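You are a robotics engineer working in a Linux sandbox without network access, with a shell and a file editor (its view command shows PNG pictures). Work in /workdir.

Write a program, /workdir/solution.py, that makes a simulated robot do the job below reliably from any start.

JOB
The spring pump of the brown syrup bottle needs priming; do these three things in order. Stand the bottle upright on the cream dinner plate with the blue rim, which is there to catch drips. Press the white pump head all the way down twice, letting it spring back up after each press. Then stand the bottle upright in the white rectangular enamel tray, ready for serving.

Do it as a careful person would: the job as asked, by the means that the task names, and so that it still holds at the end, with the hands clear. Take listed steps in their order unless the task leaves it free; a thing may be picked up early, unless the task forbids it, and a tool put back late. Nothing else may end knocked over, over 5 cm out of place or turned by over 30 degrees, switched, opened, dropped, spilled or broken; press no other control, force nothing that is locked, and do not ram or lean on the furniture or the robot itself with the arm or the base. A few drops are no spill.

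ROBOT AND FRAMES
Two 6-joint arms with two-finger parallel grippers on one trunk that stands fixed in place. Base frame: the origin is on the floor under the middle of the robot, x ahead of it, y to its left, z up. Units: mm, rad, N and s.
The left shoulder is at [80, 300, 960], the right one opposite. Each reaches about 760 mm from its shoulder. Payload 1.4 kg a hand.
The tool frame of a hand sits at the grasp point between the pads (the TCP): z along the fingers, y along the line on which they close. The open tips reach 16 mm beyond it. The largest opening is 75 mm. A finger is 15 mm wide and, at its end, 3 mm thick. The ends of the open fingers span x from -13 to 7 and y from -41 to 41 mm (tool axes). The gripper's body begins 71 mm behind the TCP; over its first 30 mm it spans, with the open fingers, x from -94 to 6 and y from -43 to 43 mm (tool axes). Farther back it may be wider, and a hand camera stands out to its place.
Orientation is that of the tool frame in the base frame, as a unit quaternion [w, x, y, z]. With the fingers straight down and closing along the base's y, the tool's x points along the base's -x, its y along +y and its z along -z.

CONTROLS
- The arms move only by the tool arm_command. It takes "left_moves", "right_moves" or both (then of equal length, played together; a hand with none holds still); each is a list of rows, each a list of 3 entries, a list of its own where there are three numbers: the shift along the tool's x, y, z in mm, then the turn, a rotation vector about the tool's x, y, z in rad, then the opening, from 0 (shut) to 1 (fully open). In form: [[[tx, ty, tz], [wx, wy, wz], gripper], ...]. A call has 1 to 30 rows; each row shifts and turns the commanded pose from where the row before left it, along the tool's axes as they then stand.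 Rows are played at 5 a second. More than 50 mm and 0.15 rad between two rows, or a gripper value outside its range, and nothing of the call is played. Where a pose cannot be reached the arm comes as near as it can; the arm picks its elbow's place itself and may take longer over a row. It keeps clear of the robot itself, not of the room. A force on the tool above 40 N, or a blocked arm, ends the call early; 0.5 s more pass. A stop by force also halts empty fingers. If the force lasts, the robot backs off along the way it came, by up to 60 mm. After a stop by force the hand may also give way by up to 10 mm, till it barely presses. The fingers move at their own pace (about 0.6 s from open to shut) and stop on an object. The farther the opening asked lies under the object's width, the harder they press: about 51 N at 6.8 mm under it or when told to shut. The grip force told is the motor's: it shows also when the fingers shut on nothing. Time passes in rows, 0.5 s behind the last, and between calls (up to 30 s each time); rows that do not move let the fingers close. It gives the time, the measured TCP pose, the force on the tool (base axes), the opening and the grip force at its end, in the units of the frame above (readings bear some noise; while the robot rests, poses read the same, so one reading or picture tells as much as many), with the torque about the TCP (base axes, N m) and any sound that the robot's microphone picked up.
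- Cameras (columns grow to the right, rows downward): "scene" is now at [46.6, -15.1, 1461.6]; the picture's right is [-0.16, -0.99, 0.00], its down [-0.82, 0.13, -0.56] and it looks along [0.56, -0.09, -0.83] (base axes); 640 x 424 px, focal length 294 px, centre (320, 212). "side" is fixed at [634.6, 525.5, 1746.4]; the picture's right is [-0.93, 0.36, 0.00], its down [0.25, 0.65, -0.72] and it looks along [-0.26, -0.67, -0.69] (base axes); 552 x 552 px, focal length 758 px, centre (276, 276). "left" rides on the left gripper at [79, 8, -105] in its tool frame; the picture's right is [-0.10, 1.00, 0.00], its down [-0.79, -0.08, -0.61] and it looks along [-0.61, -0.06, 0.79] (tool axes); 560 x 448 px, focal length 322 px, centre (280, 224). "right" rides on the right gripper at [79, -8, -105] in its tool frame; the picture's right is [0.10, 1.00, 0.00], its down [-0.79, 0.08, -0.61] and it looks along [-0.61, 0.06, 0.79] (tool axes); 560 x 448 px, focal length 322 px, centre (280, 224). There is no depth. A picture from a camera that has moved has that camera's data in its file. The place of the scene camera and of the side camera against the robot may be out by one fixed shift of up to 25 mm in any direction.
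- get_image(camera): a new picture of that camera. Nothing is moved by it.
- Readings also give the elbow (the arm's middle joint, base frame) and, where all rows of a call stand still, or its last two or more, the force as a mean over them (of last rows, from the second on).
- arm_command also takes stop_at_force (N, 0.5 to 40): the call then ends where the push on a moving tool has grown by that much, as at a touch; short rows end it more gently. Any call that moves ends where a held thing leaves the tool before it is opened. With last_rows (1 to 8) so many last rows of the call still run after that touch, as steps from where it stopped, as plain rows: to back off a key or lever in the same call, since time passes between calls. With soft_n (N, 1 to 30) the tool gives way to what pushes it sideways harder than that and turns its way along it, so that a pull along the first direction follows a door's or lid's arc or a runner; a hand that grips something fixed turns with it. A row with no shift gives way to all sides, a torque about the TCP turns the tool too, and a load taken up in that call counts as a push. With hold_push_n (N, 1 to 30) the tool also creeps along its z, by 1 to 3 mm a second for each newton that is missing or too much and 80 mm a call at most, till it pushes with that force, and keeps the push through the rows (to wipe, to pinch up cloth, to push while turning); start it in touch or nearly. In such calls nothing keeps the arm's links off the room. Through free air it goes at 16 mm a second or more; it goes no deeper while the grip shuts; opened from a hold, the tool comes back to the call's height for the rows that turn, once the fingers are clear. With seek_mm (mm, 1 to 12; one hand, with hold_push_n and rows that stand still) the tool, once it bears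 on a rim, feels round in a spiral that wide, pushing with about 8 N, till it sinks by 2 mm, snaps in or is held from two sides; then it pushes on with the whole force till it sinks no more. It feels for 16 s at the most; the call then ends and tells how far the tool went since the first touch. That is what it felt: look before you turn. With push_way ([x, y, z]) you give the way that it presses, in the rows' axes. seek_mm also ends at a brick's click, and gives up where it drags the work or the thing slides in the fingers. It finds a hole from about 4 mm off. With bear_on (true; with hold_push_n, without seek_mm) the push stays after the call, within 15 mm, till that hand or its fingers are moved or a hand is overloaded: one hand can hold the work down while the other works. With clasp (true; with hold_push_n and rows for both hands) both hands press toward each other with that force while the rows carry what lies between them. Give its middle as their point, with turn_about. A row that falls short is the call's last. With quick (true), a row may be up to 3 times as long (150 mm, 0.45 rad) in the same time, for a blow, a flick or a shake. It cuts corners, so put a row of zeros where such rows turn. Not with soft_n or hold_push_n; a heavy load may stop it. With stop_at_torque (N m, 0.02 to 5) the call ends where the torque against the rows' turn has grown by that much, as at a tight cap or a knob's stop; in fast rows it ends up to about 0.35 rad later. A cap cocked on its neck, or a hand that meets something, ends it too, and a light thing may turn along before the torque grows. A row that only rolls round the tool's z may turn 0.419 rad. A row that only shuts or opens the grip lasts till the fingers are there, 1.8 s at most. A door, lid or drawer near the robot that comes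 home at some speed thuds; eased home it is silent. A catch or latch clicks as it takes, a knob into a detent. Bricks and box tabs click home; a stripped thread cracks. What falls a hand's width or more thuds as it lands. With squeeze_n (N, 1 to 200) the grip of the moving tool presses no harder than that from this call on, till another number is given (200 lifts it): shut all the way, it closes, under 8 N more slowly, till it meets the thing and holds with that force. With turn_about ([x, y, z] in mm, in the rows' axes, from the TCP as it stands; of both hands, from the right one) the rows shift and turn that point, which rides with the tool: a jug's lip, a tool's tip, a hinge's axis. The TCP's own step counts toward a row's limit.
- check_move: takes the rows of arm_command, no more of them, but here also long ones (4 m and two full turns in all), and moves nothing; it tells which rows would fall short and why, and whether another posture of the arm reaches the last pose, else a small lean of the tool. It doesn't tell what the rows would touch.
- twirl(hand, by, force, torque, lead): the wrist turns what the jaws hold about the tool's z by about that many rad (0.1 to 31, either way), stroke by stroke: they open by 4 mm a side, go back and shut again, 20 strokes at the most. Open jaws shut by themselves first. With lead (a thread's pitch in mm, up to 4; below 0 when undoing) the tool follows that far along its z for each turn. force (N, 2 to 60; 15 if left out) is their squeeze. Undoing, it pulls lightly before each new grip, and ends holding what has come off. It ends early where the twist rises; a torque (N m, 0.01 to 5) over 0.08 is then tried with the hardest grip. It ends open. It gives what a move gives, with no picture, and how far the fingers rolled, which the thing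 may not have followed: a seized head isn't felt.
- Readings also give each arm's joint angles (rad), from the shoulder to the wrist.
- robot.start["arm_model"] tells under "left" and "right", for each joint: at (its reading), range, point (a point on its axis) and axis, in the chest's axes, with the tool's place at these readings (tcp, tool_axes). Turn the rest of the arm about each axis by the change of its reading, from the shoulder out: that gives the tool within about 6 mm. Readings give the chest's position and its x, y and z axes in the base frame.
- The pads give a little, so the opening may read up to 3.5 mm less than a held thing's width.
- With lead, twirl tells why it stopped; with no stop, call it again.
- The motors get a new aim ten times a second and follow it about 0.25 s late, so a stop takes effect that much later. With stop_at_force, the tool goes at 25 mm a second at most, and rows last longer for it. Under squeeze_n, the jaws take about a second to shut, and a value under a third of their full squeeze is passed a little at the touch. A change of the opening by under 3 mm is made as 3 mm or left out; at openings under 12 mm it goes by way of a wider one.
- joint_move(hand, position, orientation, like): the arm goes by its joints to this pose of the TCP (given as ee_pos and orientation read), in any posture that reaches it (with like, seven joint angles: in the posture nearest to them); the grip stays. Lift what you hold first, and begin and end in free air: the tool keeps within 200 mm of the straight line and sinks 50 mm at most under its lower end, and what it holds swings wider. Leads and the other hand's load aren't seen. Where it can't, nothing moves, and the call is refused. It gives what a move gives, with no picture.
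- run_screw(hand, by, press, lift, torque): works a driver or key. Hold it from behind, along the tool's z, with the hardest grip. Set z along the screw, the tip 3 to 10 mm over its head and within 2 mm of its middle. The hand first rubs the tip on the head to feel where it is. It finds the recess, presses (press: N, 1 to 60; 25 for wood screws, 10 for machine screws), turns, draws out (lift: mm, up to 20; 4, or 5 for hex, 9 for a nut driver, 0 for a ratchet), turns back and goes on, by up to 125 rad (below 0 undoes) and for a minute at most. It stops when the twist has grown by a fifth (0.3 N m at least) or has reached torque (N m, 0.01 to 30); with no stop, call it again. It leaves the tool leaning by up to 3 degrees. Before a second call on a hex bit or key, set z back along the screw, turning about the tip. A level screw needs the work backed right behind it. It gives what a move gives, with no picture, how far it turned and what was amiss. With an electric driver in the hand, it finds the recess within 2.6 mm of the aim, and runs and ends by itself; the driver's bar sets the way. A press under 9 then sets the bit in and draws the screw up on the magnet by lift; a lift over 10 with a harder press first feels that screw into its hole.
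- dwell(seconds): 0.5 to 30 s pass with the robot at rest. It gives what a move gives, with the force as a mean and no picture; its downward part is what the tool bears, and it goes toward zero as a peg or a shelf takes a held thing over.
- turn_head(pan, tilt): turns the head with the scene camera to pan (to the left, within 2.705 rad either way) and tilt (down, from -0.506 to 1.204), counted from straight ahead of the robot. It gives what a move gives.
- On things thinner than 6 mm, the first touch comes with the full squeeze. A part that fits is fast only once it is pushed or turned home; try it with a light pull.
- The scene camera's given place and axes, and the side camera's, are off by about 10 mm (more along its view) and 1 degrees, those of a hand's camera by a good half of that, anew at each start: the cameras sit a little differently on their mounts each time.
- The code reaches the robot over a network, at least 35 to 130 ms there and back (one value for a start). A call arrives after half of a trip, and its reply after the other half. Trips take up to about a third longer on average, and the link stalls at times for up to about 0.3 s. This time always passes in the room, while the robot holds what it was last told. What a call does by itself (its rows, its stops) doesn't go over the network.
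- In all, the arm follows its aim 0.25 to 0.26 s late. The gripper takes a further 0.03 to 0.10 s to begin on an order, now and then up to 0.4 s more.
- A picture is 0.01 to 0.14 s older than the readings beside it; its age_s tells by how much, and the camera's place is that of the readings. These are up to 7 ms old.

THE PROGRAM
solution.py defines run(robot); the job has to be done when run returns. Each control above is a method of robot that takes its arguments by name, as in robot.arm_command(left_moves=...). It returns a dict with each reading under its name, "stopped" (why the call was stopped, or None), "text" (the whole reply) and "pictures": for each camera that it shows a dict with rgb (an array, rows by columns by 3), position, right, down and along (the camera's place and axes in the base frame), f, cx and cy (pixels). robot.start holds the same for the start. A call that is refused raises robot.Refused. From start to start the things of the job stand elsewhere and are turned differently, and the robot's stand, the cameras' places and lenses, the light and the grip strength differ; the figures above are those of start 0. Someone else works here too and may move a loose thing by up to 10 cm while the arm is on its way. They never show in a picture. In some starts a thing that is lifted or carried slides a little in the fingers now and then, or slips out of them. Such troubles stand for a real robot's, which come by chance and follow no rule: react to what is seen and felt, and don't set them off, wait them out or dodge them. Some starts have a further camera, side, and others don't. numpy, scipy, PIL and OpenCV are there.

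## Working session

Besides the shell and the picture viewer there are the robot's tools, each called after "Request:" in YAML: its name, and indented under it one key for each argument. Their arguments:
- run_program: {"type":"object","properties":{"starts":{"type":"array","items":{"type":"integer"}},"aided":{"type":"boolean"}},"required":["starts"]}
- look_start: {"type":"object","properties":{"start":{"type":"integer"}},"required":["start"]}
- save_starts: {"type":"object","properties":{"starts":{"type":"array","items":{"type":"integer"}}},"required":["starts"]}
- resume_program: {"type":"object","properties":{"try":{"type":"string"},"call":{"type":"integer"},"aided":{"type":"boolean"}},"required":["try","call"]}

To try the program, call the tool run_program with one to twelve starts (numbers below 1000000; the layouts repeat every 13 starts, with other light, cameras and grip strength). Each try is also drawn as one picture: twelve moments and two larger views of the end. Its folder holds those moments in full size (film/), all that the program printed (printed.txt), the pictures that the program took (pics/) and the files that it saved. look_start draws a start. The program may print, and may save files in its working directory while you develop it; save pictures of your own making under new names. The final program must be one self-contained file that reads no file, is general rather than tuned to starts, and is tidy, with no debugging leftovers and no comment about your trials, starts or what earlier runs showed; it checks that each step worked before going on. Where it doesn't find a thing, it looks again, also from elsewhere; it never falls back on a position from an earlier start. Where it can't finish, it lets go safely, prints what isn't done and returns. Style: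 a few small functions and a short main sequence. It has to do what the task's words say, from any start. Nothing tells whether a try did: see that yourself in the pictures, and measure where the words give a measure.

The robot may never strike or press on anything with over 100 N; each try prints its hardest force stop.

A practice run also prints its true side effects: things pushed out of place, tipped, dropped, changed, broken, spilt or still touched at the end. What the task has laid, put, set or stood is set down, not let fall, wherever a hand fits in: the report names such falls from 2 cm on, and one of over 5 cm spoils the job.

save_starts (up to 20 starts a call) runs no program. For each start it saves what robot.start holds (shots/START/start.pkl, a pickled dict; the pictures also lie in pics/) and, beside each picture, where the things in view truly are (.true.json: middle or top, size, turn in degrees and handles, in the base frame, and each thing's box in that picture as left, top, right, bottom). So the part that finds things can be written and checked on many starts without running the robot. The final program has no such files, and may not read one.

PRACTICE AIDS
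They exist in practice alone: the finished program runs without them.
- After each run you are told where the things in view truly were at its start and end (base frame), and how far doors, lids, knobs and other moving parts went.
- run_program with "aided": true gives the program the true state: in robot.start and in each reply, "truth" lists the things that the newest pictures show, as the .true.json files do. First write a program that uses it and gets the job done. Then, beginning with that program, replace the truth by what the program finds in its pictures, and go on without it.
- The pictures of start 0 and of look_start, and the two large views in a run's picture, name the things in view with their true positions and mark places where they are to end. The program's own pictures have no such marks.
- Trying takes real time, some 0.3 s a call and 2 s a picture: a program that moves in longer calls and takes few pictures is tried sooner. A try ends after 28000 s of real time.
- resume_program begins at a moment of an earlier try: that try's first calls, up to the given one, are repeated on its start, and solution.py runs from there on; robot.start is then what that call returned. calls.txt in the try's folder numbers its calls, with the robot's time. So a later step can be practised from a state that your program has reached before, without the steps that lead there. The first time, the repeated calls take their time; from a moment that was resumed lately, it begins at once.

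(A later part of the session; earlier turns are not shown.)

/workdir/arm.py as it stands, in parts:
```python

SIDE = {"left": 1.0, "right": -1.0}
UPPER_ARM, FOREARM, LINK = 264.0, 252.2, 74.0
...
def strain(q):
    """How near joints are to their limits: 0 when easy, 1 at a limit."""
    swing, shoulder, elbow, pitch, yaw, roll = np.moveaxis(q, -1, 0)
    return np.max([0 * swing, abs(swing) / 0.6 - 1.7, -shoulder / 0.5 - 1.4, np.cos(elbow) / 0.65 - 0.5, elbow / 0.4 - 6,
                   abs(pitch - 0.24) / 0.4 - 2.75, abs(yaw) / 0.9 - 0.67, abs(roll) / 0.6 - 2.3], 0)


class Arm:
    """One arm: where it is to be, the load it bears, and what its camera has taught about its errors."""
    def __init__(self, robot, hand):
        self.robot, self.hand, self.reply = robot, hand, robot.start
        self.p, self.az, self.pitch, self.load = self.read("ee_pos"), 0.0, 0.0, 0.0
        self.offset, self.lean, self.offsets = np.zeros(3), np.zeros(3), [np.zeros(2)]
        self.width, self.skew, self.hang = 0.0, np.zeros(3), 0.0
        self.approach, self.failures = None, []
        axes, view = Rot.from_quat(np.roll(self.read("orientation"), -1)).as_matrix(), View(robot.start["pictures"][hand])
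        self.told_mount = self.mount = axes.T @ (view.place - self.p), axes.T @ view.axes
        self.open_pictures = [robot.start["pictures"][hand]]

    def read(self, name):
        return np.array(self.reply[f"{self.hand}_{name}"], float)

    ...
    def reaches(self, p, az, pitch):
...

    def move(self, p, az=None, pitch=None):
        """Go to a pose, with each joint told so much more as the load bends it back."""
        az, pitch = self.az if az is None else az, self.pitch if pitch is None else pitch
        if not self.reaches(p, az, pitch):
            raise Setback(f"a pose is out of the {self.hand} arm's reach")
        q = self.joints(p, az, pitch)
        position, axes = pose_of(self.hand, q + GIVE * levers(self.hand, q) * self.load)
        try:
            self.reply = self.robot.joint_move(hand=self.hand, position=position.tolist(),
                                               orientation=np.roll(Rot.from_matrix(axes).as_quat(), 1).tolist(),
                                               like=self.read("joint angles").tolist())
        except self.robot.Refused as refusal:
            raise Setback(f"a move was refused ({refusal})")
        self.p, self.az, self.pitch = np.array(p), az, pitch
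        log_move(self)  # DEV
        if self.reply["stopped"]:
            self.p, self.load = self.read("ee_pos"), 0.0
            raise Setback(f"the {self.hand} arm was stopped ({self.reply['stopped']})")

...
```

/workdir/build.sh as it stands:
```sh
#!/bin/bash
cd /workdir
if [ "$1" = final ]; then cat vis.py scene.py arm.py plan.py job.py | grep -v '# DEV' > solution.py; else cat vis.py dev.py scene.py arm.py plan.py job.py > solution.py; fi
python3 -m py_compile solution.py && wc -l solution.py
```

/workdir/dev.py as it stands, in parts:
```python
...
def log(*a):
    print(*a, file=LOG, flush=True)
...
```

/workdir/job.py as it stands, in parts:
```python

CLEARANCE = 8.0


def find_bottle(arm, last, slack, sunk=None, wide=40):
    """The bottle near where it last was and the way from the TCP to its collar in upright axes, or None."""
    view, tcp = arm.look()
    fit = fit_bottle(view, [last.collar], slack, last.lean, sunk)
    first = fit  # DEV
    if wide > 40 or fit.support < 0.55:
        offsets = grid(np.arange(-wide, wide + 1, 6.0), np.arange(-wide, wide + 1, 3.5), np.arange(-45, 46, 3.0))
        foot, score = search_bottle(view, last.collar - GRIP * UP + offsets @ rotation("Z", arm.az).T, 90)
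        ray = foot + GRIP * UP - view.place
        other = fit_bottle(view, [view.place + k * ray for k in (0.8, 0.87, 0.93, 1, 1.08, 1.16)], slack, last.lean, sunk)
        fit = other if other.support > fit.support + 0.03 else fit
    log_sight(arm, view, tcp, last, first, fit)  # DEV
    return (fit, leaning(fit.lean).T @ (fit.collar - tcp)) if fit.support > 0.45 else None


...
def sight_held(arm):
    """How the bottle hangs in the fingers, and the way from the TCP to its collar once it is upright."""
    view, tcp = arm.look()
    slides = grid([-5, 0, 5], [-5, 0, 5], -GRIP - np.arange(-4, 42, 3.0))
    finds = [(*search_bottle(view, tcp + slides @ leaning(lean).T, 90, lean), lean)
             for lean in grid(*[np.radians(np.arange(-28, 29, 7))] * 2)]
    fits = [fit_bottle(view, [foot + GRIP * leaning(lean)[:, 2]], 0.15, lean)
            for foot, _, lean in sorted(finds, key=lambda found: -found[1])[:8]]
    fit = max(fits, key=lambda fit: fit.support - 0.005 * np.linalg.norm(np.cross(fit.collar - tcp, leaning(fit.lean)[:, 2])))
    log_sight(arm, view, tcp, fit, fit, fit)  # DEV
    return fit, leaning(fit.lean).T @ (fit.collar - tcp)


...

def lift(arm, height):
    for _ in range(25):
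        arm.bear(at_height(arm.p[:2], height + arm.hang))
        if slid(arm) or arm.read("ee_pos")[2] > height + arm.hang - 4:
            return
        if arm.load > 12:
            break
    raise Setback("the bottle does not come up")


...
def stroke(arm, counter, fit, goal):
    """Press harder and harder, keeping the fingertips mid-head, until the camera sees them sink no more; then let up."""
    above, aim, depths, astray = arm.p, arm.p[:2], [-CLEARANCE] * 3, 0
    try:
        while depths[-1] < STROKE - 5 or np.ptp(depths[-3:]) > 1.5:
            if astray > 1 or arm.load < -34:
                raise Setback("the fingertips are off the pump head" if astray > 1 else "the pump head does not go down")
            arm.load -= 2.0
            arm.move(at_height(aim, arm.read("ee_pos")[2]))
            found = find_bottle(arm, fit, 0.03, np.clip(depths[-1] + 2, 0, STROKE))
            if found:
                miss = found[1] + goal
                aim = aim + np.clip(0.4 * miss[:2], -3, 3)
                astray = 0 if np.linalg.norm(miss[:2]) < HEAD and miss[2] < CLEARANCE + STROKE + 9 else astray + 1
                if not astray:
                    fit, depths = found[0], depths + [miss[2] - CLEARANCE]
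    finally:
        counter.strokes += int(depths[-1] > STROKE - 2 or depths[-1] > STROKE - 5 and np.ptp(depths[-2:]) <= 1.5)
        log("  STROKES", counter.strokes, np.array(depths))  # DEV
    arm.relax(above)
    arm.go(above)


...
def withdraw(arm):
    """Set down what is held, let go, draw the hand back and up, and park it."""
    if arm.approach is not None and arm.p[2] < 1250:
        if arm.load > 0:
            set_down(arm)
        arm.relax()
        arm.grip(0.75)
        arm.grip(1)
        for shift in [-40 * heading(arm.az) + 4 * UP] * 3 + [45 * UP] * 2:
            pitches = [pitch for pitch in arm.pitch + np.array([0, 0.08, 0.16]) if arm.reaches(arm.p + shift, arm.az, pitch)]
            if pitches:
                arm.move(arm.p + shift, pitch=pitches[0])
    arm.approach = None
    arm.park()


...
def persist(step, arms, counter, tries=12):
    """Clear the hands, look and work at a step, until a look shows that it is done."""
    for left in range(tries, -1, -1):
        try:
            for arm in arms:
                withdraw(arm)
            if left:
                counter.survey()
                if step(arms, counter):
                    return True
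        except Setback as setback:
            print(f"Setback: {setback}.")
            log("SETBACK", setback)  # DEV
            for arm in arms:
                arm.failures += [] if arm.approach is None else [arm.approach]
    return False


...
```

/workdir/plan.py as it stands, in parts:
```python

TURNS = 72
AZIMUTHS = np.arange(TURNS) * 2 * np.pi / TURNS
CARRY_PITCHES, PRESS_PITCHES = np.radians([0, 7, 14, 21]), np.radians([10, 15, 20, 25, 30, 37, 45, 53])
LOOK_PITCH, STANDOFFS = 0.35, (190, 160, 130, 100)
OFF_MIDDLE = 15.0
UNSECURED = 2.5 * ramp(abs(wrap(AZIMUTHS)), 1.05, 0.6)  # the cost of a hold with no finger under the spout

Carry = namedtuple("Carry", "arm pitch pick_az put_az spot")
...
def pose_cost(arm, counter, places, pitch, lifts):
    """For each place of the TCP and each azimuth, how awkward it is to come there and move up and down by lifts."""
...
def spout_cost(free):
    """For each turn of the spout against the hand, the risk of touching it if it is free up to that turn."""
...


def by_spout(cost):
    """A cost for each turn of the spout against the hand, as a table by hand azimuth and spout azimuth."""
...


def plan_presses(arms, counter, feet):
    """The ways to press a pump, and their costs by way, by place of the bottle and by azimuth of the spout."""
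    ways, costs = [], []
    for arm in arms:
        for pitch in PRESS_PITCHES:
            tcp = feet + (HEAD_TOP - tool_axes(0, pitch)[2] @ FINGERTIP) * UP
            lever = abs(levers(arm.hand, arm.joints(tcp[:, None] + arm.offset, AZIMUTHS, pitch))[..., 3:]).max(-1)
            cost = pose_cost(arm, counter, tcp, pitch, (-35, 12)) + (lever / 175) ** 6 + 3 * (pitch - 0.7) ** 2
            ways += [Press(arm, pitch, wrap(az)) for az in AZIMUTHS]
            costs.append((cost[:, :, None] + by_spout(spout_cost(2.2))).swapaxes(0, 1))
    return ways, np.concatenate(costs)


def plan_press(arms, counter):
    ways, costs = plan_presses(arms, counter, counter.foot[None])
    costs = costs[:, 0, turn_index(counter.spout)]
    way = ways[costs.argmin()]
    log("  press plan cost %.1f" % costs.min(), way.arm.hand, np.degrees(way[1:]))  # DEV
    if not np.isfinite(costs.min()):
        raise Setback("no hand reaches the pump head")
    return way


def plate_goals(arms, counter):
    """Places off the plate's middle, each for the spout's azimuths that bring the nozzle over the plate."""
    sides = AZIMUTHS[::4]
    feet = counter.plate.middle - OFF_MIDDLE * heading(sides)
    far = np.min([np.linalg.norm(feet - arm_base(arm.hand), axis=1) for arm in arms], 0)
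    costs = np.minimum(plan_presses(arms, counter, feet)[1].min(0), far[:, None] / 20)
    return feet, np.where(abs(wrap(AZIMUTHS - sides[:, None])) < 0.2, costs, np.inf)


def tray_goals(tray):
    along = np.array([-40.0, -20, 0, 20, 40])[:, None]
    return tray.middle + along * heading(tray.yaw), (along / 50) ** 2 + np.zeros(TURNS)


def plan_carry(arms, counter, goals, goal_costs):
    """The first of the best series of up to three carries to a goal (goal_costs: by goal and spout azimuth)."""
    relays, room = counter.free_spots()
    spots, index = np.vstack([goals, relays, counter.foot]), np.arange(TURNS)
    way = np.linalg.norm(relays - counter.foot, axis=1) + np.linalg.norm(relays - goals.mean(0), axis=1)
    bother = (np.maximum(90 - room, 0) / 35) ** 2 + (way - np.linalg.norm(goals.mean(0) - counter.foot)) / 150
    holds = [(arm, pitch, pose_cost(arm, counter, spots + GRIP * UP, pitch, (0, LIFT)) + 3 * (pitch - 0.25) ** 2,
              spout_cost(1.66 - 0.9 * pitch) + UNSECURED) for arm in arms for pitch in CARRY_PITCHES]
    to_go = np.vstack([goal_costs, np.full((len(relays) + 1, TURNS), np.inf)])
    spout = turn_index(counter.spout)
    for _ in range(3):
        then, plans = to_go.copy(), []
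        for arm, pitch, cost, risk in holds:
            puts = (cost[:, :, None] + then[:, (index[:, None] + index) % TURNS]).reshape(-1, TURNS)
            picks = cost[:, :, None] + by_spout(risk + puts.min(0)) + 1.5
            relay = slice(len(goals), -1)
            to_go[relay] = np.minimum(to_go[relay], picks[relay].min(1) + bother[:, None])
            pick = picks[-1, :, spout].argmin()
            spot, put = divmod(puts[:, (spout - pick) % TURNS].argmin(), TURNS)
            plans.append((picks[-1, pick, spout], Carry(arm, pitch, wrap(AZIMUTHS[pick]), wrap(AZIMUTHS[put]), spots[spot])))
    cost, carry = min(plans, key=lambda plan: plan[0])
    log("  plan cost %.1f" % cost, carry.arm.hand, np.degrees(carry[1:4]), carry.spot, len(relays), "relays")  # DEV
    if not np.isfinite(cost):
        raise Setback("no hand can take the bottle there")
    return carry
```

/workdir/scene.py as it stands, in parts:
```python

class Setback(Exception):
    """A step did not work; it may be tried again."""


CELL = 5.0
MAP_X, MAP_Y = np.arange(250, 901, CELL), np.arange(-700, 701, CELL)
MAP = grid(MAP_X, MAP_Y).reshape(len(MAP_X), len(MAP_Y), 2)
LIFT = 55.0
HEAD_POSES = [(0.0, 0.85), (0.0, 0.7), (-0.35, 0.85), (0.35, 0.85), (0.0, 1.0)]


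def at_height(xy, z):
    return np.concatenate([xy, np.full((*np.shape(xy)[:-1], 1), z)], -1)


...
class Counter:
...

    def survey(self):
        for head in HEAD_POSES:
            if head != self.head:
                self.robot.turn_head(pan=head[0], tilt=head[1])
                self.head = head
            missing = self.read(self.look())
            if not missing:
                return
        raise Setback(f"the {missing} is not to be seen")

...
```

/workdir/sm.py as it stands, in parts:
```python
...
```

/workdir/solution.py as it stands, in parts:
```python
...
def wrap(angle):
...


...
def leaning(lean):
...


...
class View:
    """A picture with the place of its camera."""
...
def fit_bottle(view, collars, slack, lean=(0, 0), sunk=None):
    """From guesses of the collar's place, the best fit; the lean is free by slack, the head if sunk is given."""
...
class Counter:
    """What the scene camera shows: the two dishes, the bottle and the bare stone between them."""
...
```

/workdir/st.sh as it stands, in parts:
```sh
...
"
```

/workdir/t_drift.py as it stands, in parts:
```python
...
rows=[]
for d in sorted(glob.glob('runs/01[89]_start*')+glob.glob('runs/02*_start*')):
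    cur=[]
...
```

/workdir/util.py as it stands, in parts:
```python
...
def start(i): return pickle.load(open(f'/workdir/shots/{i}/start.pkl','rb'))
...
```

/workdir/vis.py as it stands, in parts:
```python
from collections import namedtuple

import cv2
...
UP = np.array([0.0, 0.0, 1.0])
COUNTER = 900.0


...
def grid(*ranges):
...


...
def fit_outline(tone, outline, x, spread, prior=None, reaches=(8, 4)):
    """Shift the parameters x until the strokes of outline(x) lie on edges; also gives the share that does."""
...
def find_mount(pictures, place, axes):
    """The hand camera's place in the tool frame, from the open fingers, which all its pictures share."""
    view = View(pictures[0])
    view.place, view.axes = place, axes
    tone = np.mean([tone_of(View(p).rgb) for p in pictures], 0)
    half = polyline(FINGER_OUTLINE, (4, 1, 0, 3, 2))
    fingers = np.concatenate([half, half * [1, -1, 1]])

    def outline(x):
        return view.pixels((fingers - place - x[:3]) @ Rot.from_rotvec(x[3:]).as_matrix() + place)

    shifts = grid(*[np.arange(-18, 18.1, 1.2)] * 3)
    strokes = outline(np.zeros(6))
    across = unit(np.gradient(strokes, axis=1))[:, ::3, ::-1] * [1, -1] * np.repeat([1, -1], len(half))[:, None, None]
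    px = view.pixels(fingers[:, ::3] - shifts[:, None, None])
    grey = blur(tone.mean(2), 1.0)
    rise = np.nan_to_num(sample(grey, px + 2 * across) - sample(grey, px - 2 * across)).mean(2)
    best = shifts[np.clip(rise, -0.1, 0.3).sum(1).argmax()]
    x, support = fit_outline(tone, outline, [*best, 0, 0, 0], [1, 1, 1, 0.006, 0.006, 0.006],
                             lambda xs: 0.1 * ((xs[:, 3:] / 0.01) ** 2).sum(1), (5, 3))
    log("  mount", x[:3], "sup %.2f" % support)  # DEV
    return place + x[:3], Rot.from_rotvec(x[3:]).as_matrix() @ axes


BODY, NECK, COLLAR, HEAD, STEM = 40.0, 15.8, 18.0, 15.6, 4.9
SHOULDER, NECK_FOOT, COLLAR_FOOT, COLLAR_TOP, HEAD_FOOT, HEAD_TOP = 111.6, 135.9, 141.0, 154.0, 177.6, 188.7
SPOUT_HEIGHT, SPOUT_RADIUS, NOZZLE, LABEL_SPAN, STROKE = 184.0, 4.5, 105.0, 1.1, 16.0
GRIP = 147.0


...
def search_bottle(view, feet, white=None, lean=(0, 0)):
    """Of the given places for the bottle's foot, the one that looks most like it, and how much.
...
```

```bash
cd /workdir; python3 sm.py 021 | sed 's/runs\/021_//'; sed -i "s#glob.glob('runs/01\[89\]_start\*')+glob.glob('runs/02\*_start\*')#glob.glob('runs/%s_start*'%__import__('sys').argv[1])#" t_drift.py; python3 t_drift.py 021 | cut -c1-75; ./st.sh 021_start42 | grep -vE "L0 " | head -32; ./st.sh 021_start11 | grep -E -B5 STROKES
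```

```text
start11 Cr0/40>20(t-66); Cr7/20>20(t-62); P 2.9 right [20. 30.]; K1:13.6(true 16.0); !the right arm was stopped (stopped (r; P 3.2 right [ 10. -35.]; K2:(true 16.0); !the right arm was stopped (stopped (r; Cr14/15>60(t-61); Cl7/-65>-20(t61)
start27 Cl14/-70>-5(t-82); !the hand's camera does not make out t; Cl21/-85>-20(t-75); Cr7/-5>5(t-91); P 1.7 right [ 25. -40.]; K1:14.6(true 16.0); K2:14.7(true 16.0); Cr14/-20>65(t-62); Cl14/-55>-10(t51)
start28 Cr14/10>35(t-82); !the bottle may have been moved; Cr0/25>30(t-97); P 1.3 right [25. 50.]; K1:13.4(true 16.0); K2:13.4(true 16.0); Cl0/-5>0(t-59); !the bottle may have been moved; Cr14/-5>70(t-59); Cl14/-55>10(t59)
start31 Cl0/-30>-60(t90); P 0.8 right [37. 20.]; K1:14.8(true 16.0); K2:14.5(true 16.0); Cl0/-65>-10(t95)
start39 Cl7/-80>-15(t-84); Cr7/-10>5(t-90); !the bottle may have been moved; Cr14/-25>5(t-75); P 0.8 right [45. 5.]; K1:15.2(true 16.0); K2:15.4(true 16.0); Cr14/5>55(t-71)
start42 Cr14/55>20(t71); P 1.5 right [30. 25.]; K1:15.1(true 16.0); K2:15.3(true 16.0); !the right arm was stopped (stopped (r; Cr0/10>70(t84)
start43 Cr14/60>10(t-62); P 0.4 right [45. 30.]; K1:(true 16.0); K2:15.7(true 16.0); Cr0/15>75(t-65)
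start45 Cr0/75>20(t107); !the bottle may have been moved; Cr0/70>15(t112); P 0.8 right [30. 30.]; K1:14.6(true 16.0); K2:14.7(true 16.0); Cr0/35>60(t93); SLIP@208 36.1>29.6
021_11 az  30 pi 20 L 22 x0  2.9 xe -1.6 dx/N -0.21 | y0  0.3 dy/N -0.10 | 
021_11 az -35 pi 10 L 22 x0 -0.5 xe -2.3 dx/N -0.08 | y0  1.1 dy/N  0.02 | 
021_27 az -40 pi 25 L 24 x0  1.4 xe -0.2 dx/N -0.07 | y0 -1.6 dy/N  0.26 | 
021_27 az -40 pi 25 L 20 x0 -0.6 xe -0.5 dx/N 0.00 | y0  0.1 dy/N  0.10 | r
021_28 az  50 pi 25 L 24 x0 -1.9 xe  0.6 dx/N 0.10 | y0  4.0 dy/N -0.40 | r
021_28 az  50 pi 25 L 22 x0 -4.9 xe  3.8 dx/N 0.40 | y0  0.1 dy/N -0.10 | r
021_31 az  20 pi 37 L 24 x0 -4.3 xe  1.4 dx/N 0.24 | y0  0.2 dy/N -0.06 | r
021_31 az  20 pi 37 L 24 x0 -0.6 xe  0.2 dx/N 0.03 | y0 -3.3 dy/N  0.18 | r
021_39 az   5 pi 45 L 22 x0 -1.2 xe -0.2 dx/N 0.05 | y0  0.4 dy/N -0.04 | r
021_39 az   5 pi 45 L 20 x0  2.3 xe  1.3 dx/N -0.05 | y0 -2.8 dy/N -0.03 | 
021_42 az  25 pi 30 L 22 x0  3.7 xe -2.4 dx/N -0.28 | y0 -2.5 dy/N  0.09 | 
021_42 az  25 pi 30 L 24 x0  3.1 xe -2.2 dx/N -0.22 | y0 -3.9 dy/N  0.12 | 
021_43 az  30 pi 45 L 20 x0 -1.7 xe -0.9 dx/N 0.04 | y0  0.9 dy/N -0.19 | r
021_43 az  30 pi 45 L 20 x0 -2.5 xe -0.4 dx/N 0.11 | y0 -0.9 dy/N -0.03 | r
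021_45 az  30 pi 30 L 22 x0 -0.8 xe -1.2 dx/N -0.02 | y0  1.9 dy/N -0.24 | 
021_45 az  30 pi 30 L 24 x0 -1.2 xe -1.8 dx/N -0.03 | y0 -1.4 dy/N -0.01 | 
press plan cost 1.5 right [30. 25.]
93 L-2 way 15.7 -3.5 -55.3 lean -0.3 4. sunk 0.1 s 0.67 | 605.0 -289.0 982.0 t 0 y -179.0 p -0.0
95 L-4 way 14.6 -2.8 -54.8 lean -0.5 5.7 sunk 0.8 s 0.70 | 605.0 -289.0 982.0 t 0 y -179.0 p -0.0
97 L-6 way 13.1 -2.2 -54.8 lean -0.4 5.9 sunk 0.8 s 0.73 | 605.0 -289.0 982.0 t 0 y -179.0 p -0.0
99 L-8 way 13. -1. -53.6 lean -0.4 4.1 sunk 1.5 s 0.69 | 605.0 -289.0 982.0 t 0 y -179.0 p 2.2
101 L-10 way 9.5 -0.6 -50.7 lean -0.3 5.3 sunk 5.3 s 0.72 | 605.0 -289.0 982.0 t 0 y -179.0 p 4.5
103 L-12 way 8.2 -0.6 -48.2 lean -0.1 4.9 sunk 7.3 s 0.72 | 605.0 -289.0 982.0 t 0 y -179.0 p 7.3
105 L-14 way 9.4 -0.7 -45.4 lean 0.1 4.8 sunk 9.9 s 0.71 | 605.0 -289.0 982.0 t 0 y -179.0 p 10.2
107 L-16 way 10. -1.1 -43.1 lean -0. 5.4 sunk 12.3 s 0.71 | 605.0 -289.0 982.0 t 0 y -179.0 p 12.7
109 L-18 way 9.3 -1. -39.9 lean -0. 5.4 sunk 15.4 s 0.70 | 605.0 -289.0 982.0 t 0 y -179.0 p 15.8
111 L-20 way 10.8 -1.5 -39.8 lean 0.1 5.8 sunk 15.7 s 0.69 | 605.0 -289.0 982.0 t 0 y -179.0 p 16.0
113 L-22 way 10. -1.3 -39.8 lean 0.5 6.1 sunk 15.5 s 0.71 | 605.0 -289.0 982.0 t 0 y -179.0 p 16.0
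STROKES 1 [-8. -8. -8. -0.4 0.1 0.1 1.3 4.2 6.7 9.5 11.8 15.
124 L-2 way 16.6 -5.2 -55.8 lean -0.1 3.4 sunk 0.5 s 0.65 | 605.0 -289.0 982.0 t 0 y -179.0 p -0.0
126 L-4 way 15.7 -4.5 -55.4 lean -0.3 4.3 sunk 0.4 s 0.65 | 605.0 -289.0 982.0 t 0 y -179.0 p -0.0
128 L-6 way 10.9 -3.1 -54.9 lean -0.4 5.2 sunk 1.2 s 0.70 | 605.0 -289.0 982.0 t 0 y -179.0 p -0.0
130 L-8 way 12.1 -2.1 -52.8 lean -0.4 5.5 sunk 2.5 s 0.72 | 605.0 -289.0 982.0 t 0 y -179.0 p 2.5
132 L-10 way 10.7 -1.8 -51.4 lean -0.4 4.8 sunk 4.6 s 0.71 | 605.0 -289.0 982.0 t 0 y -179.0 p 4.4
134 L-12 way 7.8 -1. -48. lean -0.4 4.9 sunk 7.5 s 0.71 | 605.0 -289.0 982.0 t 0 y -179.0 p 7.6
136 L-14 way 6.3 -0.6 -44.6 lean -0.7 4.5 sunk 10.8 s 0.71 | 605.0 -289.0 982.0 t 0 y -179.0 p 10.8
138 L-16 way 9.8 -1.8 -42.8 lean 0. 5. sunk 12.6 s 0.68 | 605.0 -289.0 982.0 t 0 y -179.0 p 13.0
140 L-18 way 10.9 -2.3 -40.4 lean -0.1 5.1 sunk 15.1 s 0.68 | 605.0 -289.0 982.0 t 0 y -179.0 p 15.4
142 L-20 way 11.5 -2.5 -41.5 lean 1. 4.9 sunk 13.7 s 0.56 | 605.0 -289.0 982.0 t 0 y -179.0 p 16.0
144 L-22 way 10.7 -1.7 -39.7 lean 0.6 5.9 sunk 15.6 s 0.70 | 605.0 -289.0 982.0 t 0 y -179.0 p 16.0
146 L-24 way 9.8 -1.6 -39.6 lean 0.7 6.4 sunk 15.7 s 0.68 | 605.0 -289.0 982.0 t 0 y -179.0 p 16.0
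STROKES 2 [-8. -8. -8. -0.9 -0.5 -0. 2.1 3.5 6.9 10.3 12.1 1
SETBACK the right arm was stopped (stopped (right hand): the
155 L-14 way 14.3 -1.8 -46.4 lean 1.4 5.1 sunk 6.6 s 0.61 | 677.0 -280.0 982.0 t 0 y 43.0 p 8.5
157 L-16 way 12.5 -1.8 -44.3 lean 2.2 5.6 sunk 8.9 s 0.60 | 677.0 -280.0 982.0 t 0 y 43.0 p 10.8
159 L-18 way 11.8 -1.6 -41.4 lean 1.8 5.4 sunk 11.8 s 0.64 | 677.0 -280.0 982.0 t 0 y 43.0 p 13.7
161 L-20 way 15.8 -2. -38.3 lean 1.5 7.2 sunk 14.4 s 0.60 | 677.0 -280.0 982.0 t 0 y 43.0 p 15.8
163 L-22 way 10. -1.1 -39.2 lean 1.6 7.5 sunk 14.5 s 0.58 | 677.0 -280.0 982.0 t 0 y 43.0 p 16.0
STROKES 1 [-8. -8. -8. -2.2 -2.1 -2.2 -0.8 1.8 4.2 6.4 8.5 1
--
203 L-14 way 11.2 0.8 -44.3 lean -0.4 0.5 sunk 9.1 s 0.58 | 677.0 -280.0 982.0 t 0 y 43.0 p 9.0
205 L-16 way 14.4 2.2 -42.2 lean -1.8 1. sunk 10.2 s 0.61 | 677.0 -280.0 982.0 t 0 y 43.0 p 11.3
207 L-18 way 12.3 1.7 -40.5 lean -1.7 2.5 sunk 12.9 s 0.60 | 677.0 -280.0 982.0 t 0 y 43.0 p 13.6
209 L-20 way 14.1 1.7 -37.8 lean -2.2 3.6 sunk 14.8 s 0.59 | 677.0 -280.0 982.0 t 0 y 43.0 p 16.0
211 L-22 way 11.9 1.5 -38.4 lean -2.4 4.8 sunk 15.2 s 0.60 | 677.0 -280.0 982.0 t 0 y 43.0 p 16.0
STROKES 2 [-8. -8. -8. -2.7 -2.5 -2.4 -1.6 1.1 3.2 6.1 8.2 9
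```

```bash
cd /workdir && cat > t_stiff.py <<'E'
import re,glob,numpy as np
res={}
for d in sorted(glob.glob('runs/01[6789]_start*')+glob.glob('runs/02*_start*')):
    pts=[]
    for l in open(d+'/log.txt'):
        m=re.match(r'\s+(\d+) [lr] t .* load (-?[\d.]+)',l)
        if m: load=float(m[2]); continue
        m=re.match(r'\s+sight .*pump (\S+)',l)
        if m and load<0 and 2<float(m[1])<15.5: pts.append((float(m[1]),-load))
    if len(pts)>3:
        a=np.array(pts); res[int(d.split('start')[1])]=np.polyval(np.polyfit(a[:,0],a[:,1],1),16)
print(' '.join('%d:%.1f'%k for k in sorted(res.items(),key=lambda k:k[1])))
E
python3 t_stiff.py; grep -B3 -A2 "was blocked" runs/021_start11/log.txt | grep " r t" | cut -c1-120 | head -8
```

```text
3:9.8 26:14.5 32:15.0 37:15.1 43:15.6 1:15.8 9:15.8 10:16.3 7:16.7 12:16.8 33:16.8 27:16.9 4:17.1 6:17.3 0:17.3 36:17.4 39:17.5 29:17.9 42:18.3 2:18.3 8:18.5 45:18.7 5:19.0 28:19.2 11:19.9 30:20.1 31:20.2 35:20.4 34:20.5
    162 r t 133.3 p [ 681.7 -280.8 1071.6] az 30 pi 20 err [-11.5  -0.8  -2.7] load -22.0 w 0.0   | true [677.0, -280.0,
    164 r t 135.4 p [ 681.6 -281.4 1068.9] az 30 pi 20 err [-3.1  0.9 30.5] load -24.0 w 0.0 stopped (right hand): the a
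    165 r t 136.3 p [ 678.5 -280.5 1099.4] az 30 pi 20 err [-0.8 -0.3  4.9] load 0.0 w 0.0   | true [677.0, -280.0, 982.
    166 r t 138.7 p [ 678.5 -280.5 1099.4] az 30 pi 20 err [-0.5 -0.7  6. ] load 0.0 w 56.1   | true [677.0, -280.0, 982
    210 r t 173.2 p [ 673.  -269.3 1073.6] az -35 pi 10 err [-8.  -0.8 -4.9] load -22.0 w 0.0   | true [677.0, -280.0, 9
    212 r t 174.5 p [ 673.1 -268.6 1068.7] az -35 pi 10 err [-1.4 -1.3 37.4] load -24.0 w 0.0 stopped (right hand): the 
    213 r t 175.4 p [ 671.7 -269.9 1106.1] az -35 pi 10 err [-1.6 -1.4  1. ] load 0.0 w 0.0   | true [677.0, -280.0, 982
    214 r t 177.8 p [ 671.7 -269.9 1106.1] az -35 pi 10 err [-1.8 -1.8  1.5] load 0.0 w 55.8   | true [677.0, -280.0, 98
```

```bash
cd /workdir && cat > t_depth.py <<'E'
import re,glob,numpy as np
np.set_printoptions(precision=1,suppress=True,linewidth=200)
A=[]
for d in sorted(glob.glob('runs/01[89]_start*')+glob.glob('runs/02*_start*')):
    cur=[]
    for l in open(d+'/log.txt'):
        m=re.match(r'\s+(\d+) [lr] t .* pi (-?\d+) err .* load (-?[\d.]+)',l)
        if m: p,load=np.radians(int(m[2])),float(m[3]); continue
        m=re.match(r'\s+sight (\d+) \[(.*?)\] jump.*sunk (\S+) sup (\S+).*pump (\S+)',l)
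        if m and load<0 and float(m[4])>0.45: cur.append((load,float(m[2].split()[2])+41.7+16*np.sin(p)+6*np.cos(p),float(m[3]),float(m[5])))
        if 'STROKES' in l and cur:
            a=np.array(cur); cur=[]
            z=a[a[:,0]>=-4.5]
            for r in a[a[:,3]>12]: A.append((r[1]-r[3],r[1]-z[-1,1]-r[3],r[1]-np.median(a[:3,1])-r[3],r[2]-r[3]))
A=np.array(A); print(len(A)); 
for k,n in enumerate(('abs','rel4','relmed','sunk')): print(n,np.percentile(A[:,k],[0,2,10,50,90,98,100]))
E
python3 t_depth.py
```

```text
258
abs [-4.  -3.2 -2.5 -1.1  0.2  1.   2.2]
rel4 [-2.5 -2.  -1.  -0.2  0.7  1.1  1.8]
relmed [-2.5 -2.1 -1.1 -0.2  0.6  1.   1.8]
sunk [-4.4 -2.2 -1.8 -0.8 -0.2  0.5  7.9]
```

```bash
cd /workdir && python3 - <<'E'
s=open('job.py').read()
s=s.replace('''        counter.strokes += int(depths[-1] > STROKE - 2 or depths[-1] > STROKE - 5 and np.ptp(depths[-2:]) <= 1.5)
''','''        sunk = depths[-1] - depths[:5][-1]
        counter.strokes += int(sunk > STROKE - 2 or depths[-1] >= STROKE - 5 and np.ptp(depths[-2:]) <= 1.5)
''')
open('job.py','w').write(s)
s=open('arm.py').read()
s=s.replace('''            self.p, self.load = self.read("ee_pos"), 0.0
''','''            self.p, self.load = self.read("ee_pos"), max(self.load, 0.0) if self.read("grip_width") > 6 else 0.0
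''')
open('arm.py','w').write(s)
E
cat > t_feas.py <<'E'
for f in ('vis','scene','arm','plan'): exec(open(f+'.py').read())
from util import *
def log(*a): pass
keep=log_curve=log_survey=log
class R: pass
r=R(); r.start=start(1); arms=[Arm(r,h) for h in SIDE]
class C:
    def wall(self,side): return 560
xs,ys=np.arange(400,781,40.),np.arange(-200,201,50.)
feet=grid(xs,ys,[COUNTER])
best=np.full((len(feet),TURNS),np.inf)
for arm in arms:
    for pitch in CARRY_PITCHES:
        c=pose_cost(arm,C(),feet+GRIP*UP,pitch,(0,LIFT))
        best=np.minimum(best,(c[:,:,None]+by_spout(spout_cost(1.66-0.9*pitch))).min(1))
print('infeasible spout span (deg); rows x, cols y',ys)
for x,row in zip(xs,(~np.isfinite(best)).sum(1).reshape(len(xs),-1)*5): print(x,row)
E
python3 t_feas.py
```

```text
infeasible spout span (deg); rows x, cols y [-200. -150. -100.  -50.    0.   50.  100.  150.  200.]
400.0 [0 0 0 0 0 0 0 0 0]
440.0 [0 0 0 0 0 0 0 0 0]
480.0 [0 0 0 0 0 0 0 0 0]
520.0 [0 0 0 0 0 0 0 0 0]
560.0 [0 0 0 0 0 0 0 0 0]
600.0 [5 0 0 0 0 0 0 0 5]
640.0 [15 15  0  0  0  0  0 15 15]
680.0 [25 30 25  5  0  5 25 30 25]
720.0 [35 40 50 65 45 65 50 40 35]
760.0 [ 70  80  95 360 360 360  95  80  70]
```

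```bash
cd /workdir && cat > t_moves.py <<'E'
import re,glob,numpy as np
for d in sorted(glob.glob('runs/01[6789]_start*')+glob.glob('runs/02*_start*')):
    last=None; ref=None; seq=[]
    for l in open(d+'/log.txt'):
        m=re.match(r'\s+(\d+) [lr] t .* w ([\d.]+) .*true \[(.*?)\] tilt (\d+) yaw (\S+)',l)
        if m:
            w=float(m[2]); p=np.array(m[3].split(','),float)
            if 20<w<45: ref=None; continue
            if ref is None: ref=p; yaw=float(m[5]); n=m[1]
            if np.linalg.norm(p-ref)>25 and last is not None and np.linalg.norm(p-last)<2:
                seq.append('@%s %s>%s dyaw %.0f'%(m[1],ref.astype(int),(p-ref)[:2].astype(int),float(m[5])-yaw)); ref=p
            last=p
    if seq: print(d[5:],'; '.join(seq))
E
python3 t_moves.py
```

```text
017_start8 @17 [413 -80 977]>[-23 -80] dyaw -3
018_start10 @15 [504  22 977]>[ 61 -13] dyaw -8
018_start11 @295 [540 -47 977]>[ 59 -10] dyaw 4
018_start2 @243 [ 579 -229  955]>[58 29] dyaw -164
019_start1 @16 [504 -47 977]>[  0 -72] dyaw -5
019_start12 @15 [662  89 977]>[-10 -52] dyaw -2
019_start5 @15 [638  77 977]>[-80 -54] dyaw -3
020_start29 @15 [485  40 977]>[-35  58] dyaw -1
020_start37 @17 [541 -45 977]>[ 53 -75] dyaw -2
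021_start27 @17 [504 -47 977]>[15 87] dyaw -7
```

```bash
cd /workdir && python3 - <<'E'
def sub(f,*pairs):
    s=open(f).read()
    for a,b in pairs:
        assert s.count(a)==1,(f,a,s.count(a))
        s=s.replace(a,b)
    open(f,'w').write(s)

sub('plan.py',
('''def plan_presses(''','''def no_way(arms, text):
    """The setback for want of a plan. Things may be nearer than they seem, so the next plan hopes for that."""
    for arm in arms:
        arm.offset = (arm.offset + [-60, 0, 0]) / 2
    return Setback(text)


def plan_presses('''),
('raise Setback("no hand reaches the pump head")','raise no_way(arms, "no hand reaches the pump head")'),
('raise Setback("no hand can take the bottle there")','raise no_way(arms, "no hand can take the bottle there")'),
('''

TURNS = 72''','''

# Planning: which hand comes from where. Azimuths are counted in TURNS steps round the upright.

TURNS = 72'''),
('OFF_MIDDLE = 15.0\n','OFF_MIDDLE = 15.0  # the bottle stands so far off the plate\'s middle, for the long spout\'s sake\n'),
('''def plate_goals(''','''def plate_goals('''),
('''def tray_goals(tray):
''','''def tray_goals(tray):
    """Places along the tray's middle line, for any azimuth of the spout."""
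'''),
)
sub('vis.py',
('''from collections import namedtuple
''','''"""Prime the syrup bottle's pump over the plate, then stand the bottle in the tray.

Each round parks the hands, surveys the counter with the scene camera and does one carry or the presses.
The hand cameras steer the fingers the last of the way. Lengths are in mm, angles in rad, forces in N.
"""
from collections import namedtuple
'''),
('''COUNTER = 900.0
''','''COUNTER = 900.0  # height of the worktop


# Geometry and pictures
'''),
('''BODY, NECK, COLLAR, HEAD, STEM = 40.0, 15.8, 18.0, 15.6, 4.9
''','''# The bottle: radii, heights over its foot, and how it is found in a picture

BODY, NECK, COLLAR, HEAD, STEM = 40.0, 15.8, 18.0, 15.6, 4.9
'''),
('GRIP = 147.0\n','GRIP = 147.0  # the body is too wide for the fingers, so they hold the collar\n'),
)
sub('scene.py',
('''class Setback(Exception):
    """A step did not work; it may be tried again."""


CELL = 5.0''','''# The counter, as a map seen from above

CELL = 5.0'''),
('LIFT = 55.0\n','LIFT = 55.0  # a carried bottle clears the rims at this height\n'),
('''def at_height(xy, z):''','''class Setback(Exception):
    """A step did not work; it may be tried again."""


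def at_height(xy, z):'''),
('''    def survey(self):
''','''    def survey(self):
        """Find everything, from one head pose after another if need be."""
'''),
)
sub('arm.py',
('''SIDE = {"left": 1.0''','''# The arms

SIDE = {"left": 1.0'''),
('''        try:
            self.reply = self.robot.joint_move(hand=self.hand, position=position.tolist(),
                                               orientation=np.roll(Rot.from_matrix(axes).as_quat(), 1).tolist(),
                                               like=self.read("joint angles").tolist())
        except self.robot.Refused as refusal:
            raise Setback(f"a move was refused ({refusal})")
''','''        self.reply = self.robot.joint_move(hand=self.hand, position=position.tolist(),
                                           orientation=np.roll(Rot.from_matrix(axes).as_quat(), 1).tolist(),
                                           like=self.read("joint angles").tolist())
'''),
('''raise Setback(f"the {self.hand} arm was stopped ({self.reply['stopped']})")''','''raise Setback(self.reply["stopped"])'''),
('''        self.offset, self.lean, self.offsets = np.zeros(3), np.zeros(3), [np.zeros(2)]
        self.width, self.skew, self.hang = 0.0, np.zeros(3), 0.0
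        self.approach, self.failures = None, []
''','''        self.offset, self.offsets = np.zeros(3), [np.zeros(2)]  # from the scene camera's places to this arm's
        self.lean = np.zeros(3)  # of the hand against its readings
        self.width, self.skew, self.hang = 0.0, np.zeros(3), 0.0  # how the bottle sits in the fingers
        self.approach, self.failures = None, []  # azimuths: the present one, and those that met a setback
'''),
)
sub('job.py',
('''CLEARANCE = 8.0
''','''# The job

CLEARANCE = 8.0  # of the fingertips over the pump head before a stroke
'''),
('except Setback as setback:','except (Setback, counter.robot.Refused) as setback:'),
('''def lift(arm, height):
''','''def lift(arm, height):
    """Take up the bottle's weight and raise it."""
'''),
)
E
./build.sh final; python3 -m pyflakes solution.py 2>&1 | head; awk 'length>120' solution.py | wc -l; awk 'length>120 {print NR": "length}' solution.py | tr '\n' ' '; grep -nE "\blog|keep\(|dev_" solution.py | grep -v "np.log"
```

```text
1021 solution.py
python3.13: No module named pyflakes
8
531: 121 545: 122 743: 125 763: 122 831: 126 919: 121 924: 121 966: 125 
```

```bash
cd /workdir && python3 - <<'E'
def sub(f,*pairs):
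    s=open(f).read()
    for a,b in pairs:
        assert s.count(a)==1,(f,a,s.count(a))
        s=s.replace(a,b)
    open(f,'w').write(s)
sub('arm.py',
('''    return np.max([0 * swing, abs(swing) / 0.6 - 1.7, -shoulder / 0.5 - 1.4, np.cos(elbow) / 0.65 - 0.5, elbow / 0.4 - 6,
                   abs(pitch - 0.24) / 0.4 - 2.75, abs(yaw) / 0.9 - 0.67, abs(roll) / 0.6 - 2.3], 0)''',
'''    return np.max([abs(swing) / 0.6 - 1.7, -shoulder / 0.5 - 1.4, np.cos(elbow) / 0.65 - 0.5, elbow / 0.4 - 6,
                   abs(pitch - 0.24) / 0.4 - 2.75, abs(yaw) / 0.9 - 0.67, abs(roll) / 0.6 - 2.3], 0).clip(0)'''),
('''        axes, view = Rot.from_quat(np.roll(self.read("orientation"), -1)).as_matrix(), View(robot.start["pictures"][hand])
        self.told_mount = self.mount = axes.T @ (view.place - self.p), axes.T @ view.axes
        self.open_pictures = [robot.start["pictures"][hand]]
''','''        self.open_pictures = [robot.start["pictures"][hand]]
        axes, view = Rot.from_quat(np.roll(self.read("orientation"), -1)).as_matrix(), View(self.open_pictures[0])
        self.told_mount = self.mount = axes.T @ (view.place - self.p), axes.T @ view.axes
'''))
sub('plan.py',
('''            plans.append((picks[-1, pick, spout], Carry(arm, pitch, wrap(AZIMUTHS[pick]), wrap(AZIMUTHS[put]), spots[spot])))
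''','''            plans.append((picks[-1, pick, spout], Carry(arm, pitch, *wrap(AZIMUTHS[[pick, put]]), spots[spot])))
'''))
sub('job.py',
('''        other = fit_bottle(view, [view.place + k * ray for k in (0.8, 0.87, 0.93, 1, 1.08, 1.16)], slack, last.lean, sunk)
''','''        collars = [view.place + k * ray for k in (0.8, 0.87, 0.93, 1, 1.08, 1.16)]
        other = fit_bottle(view, collars, slack, last.lean, sunk)
'''),
('''    fit = max(fits, key=lambda fit: fit.support - 0.005 * np.linalg.norm(np.cross(fit.collar - tcp, leaning(fit.lean)[:, 2])))
''','''    off_axis = [np.linalg.norm(np.cross(fit.collar - tcp, leaning(fit.lean)[:, 2])) for fit in fits]
    fit = fits[np.argmax([fit.support - 0.005 * off for fit, off in zip(fits, off_axis)])]
'''),
('''"""Press harder and harder, keeping the fingertips mid-head, until the camera sees them sink no more; then let up."""''',
 '''"""Press ever harder, with the fingertips kept mid-head, until the camera sees them sink no more; let up."""'''),
('''            if astray > 1 or arm.load < -34:
                raise Setback("the fingertips are off the pump head" if astray > 1 else "the pump head does not go down")
''','''            if astray > 1:
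                raise Setback("the fingertips are off the pump head")
            if arm.load < -34:
                raise Setback("the pump head does not go down")
'''),
('''            pitches = [pitch for pitch in arm.pitch + np.array([0, 0.08, 0.16]) if arm.reaches(arm.p + shift, arm.az, pitch)]
''','''            pitches = [arm.pitch + more for more in (0, 0.08, 0.16)]
            pitches = [pitch for pitch in pitches if arm.reaches(arm.p + shift, arm.az, pitch)]
'''))
E
./build.sh final; awk 'length>120' solution.py | wc -l; python3 - <<'E'
import ast,collections
t=ast.parse(open('/workdir/solution.py').read())
loads=collections.Counter(n.id for n in ast.walk(t) if isinstance(n,ast.Name) and isinstance(n.ctx,ast.Load))
attrs=collections.Counter(n.attr for n in ast.walk(t) if isinstance(n,ast.Attribute) and isinstance(n.ctx,ast.Load))
for n in ast.walk(t):
    if isinstance(n,(ast.FunctionDef,ast.ClassDef)) and not loads[n.name] and not attrs[n.name]: print('unused def',n.name)
    if isinstance(n,ast.Attribute) and isinstance(n.ctx,ast.Store) and not attrs[n.attr]: print('unused attr',n.attr)
    if isinstance(n,ast.FunctionDef):
        L={m.id for m in ast.walk(n) if isinstance(m,ast.Name) and isinstance(m.ctx,ast.Load)}
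        for m in ast.walk(n):
            if isinstance(m,ast.Name) and isinstance(m.ctx,ast.Store) and m.id not in L and m.id!='_': print('unused local',n.name,m.id)
        for a in n.args.args:
            if a.arg not in L: print('unused arg',n.name,a.arg)
for n in t.body:
    if isinstance(n,ast.Assign):
        for m in ast.walk(n):
            if isinstance(m,ast.Name) and isinstance(m.ctx,ast.Store) and not loads[m.id]: print('unused const',m.id)
E
python3 t_plan.py 2>&1 | grep -c "plan cost"
```

```text
1026 solution.py
0
unused local find_mount support
unused local find_bottle score
unused def run
unused def __init__
unused def __init__
unused def __init__
unused def __init__
48
```

```bash
cd /workdir && python3 - <<'E'
def sub(f,*pairs):
    s=open(f).read()
    for a,b in pairs:
        assert s.count(a)==1,(f,a,s.count(a))
        s=s.replace(a,b)
    open(f,'w').write(s)
sub('vis.py',('''    x, support = fit_outline(tone, outline, [*best, 0, 0, 0], [1, 1, 1, 0.006, 0.006, 0.006],
                             lambda xs: 0.1 * ((xs[:, 3:] / 0.01) ** 2).sum(1), (5, 3))
    log("  mount", x[:3], "sup %.2f" % support)  # DEV
''','''    x, _ = fit_outline(tone, outline, [*best, 0, 0, 0], [1, 1, 1, 0.006, 0.006, 0.006],
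                       lambda xs: 0.1 * ((xs[:, 3:] / 0.01) ** 2).sum(1), (5, 3))
    log("  mount", x[:3], "sup %.2f" % _)  # DEV
'''))
sub('job.py',("foot, score = search_bottle(view, last.collar","foot, _ = search_bottle(view, last.collar"))
E
./build.sh
```

```text
1094 solution.py
```

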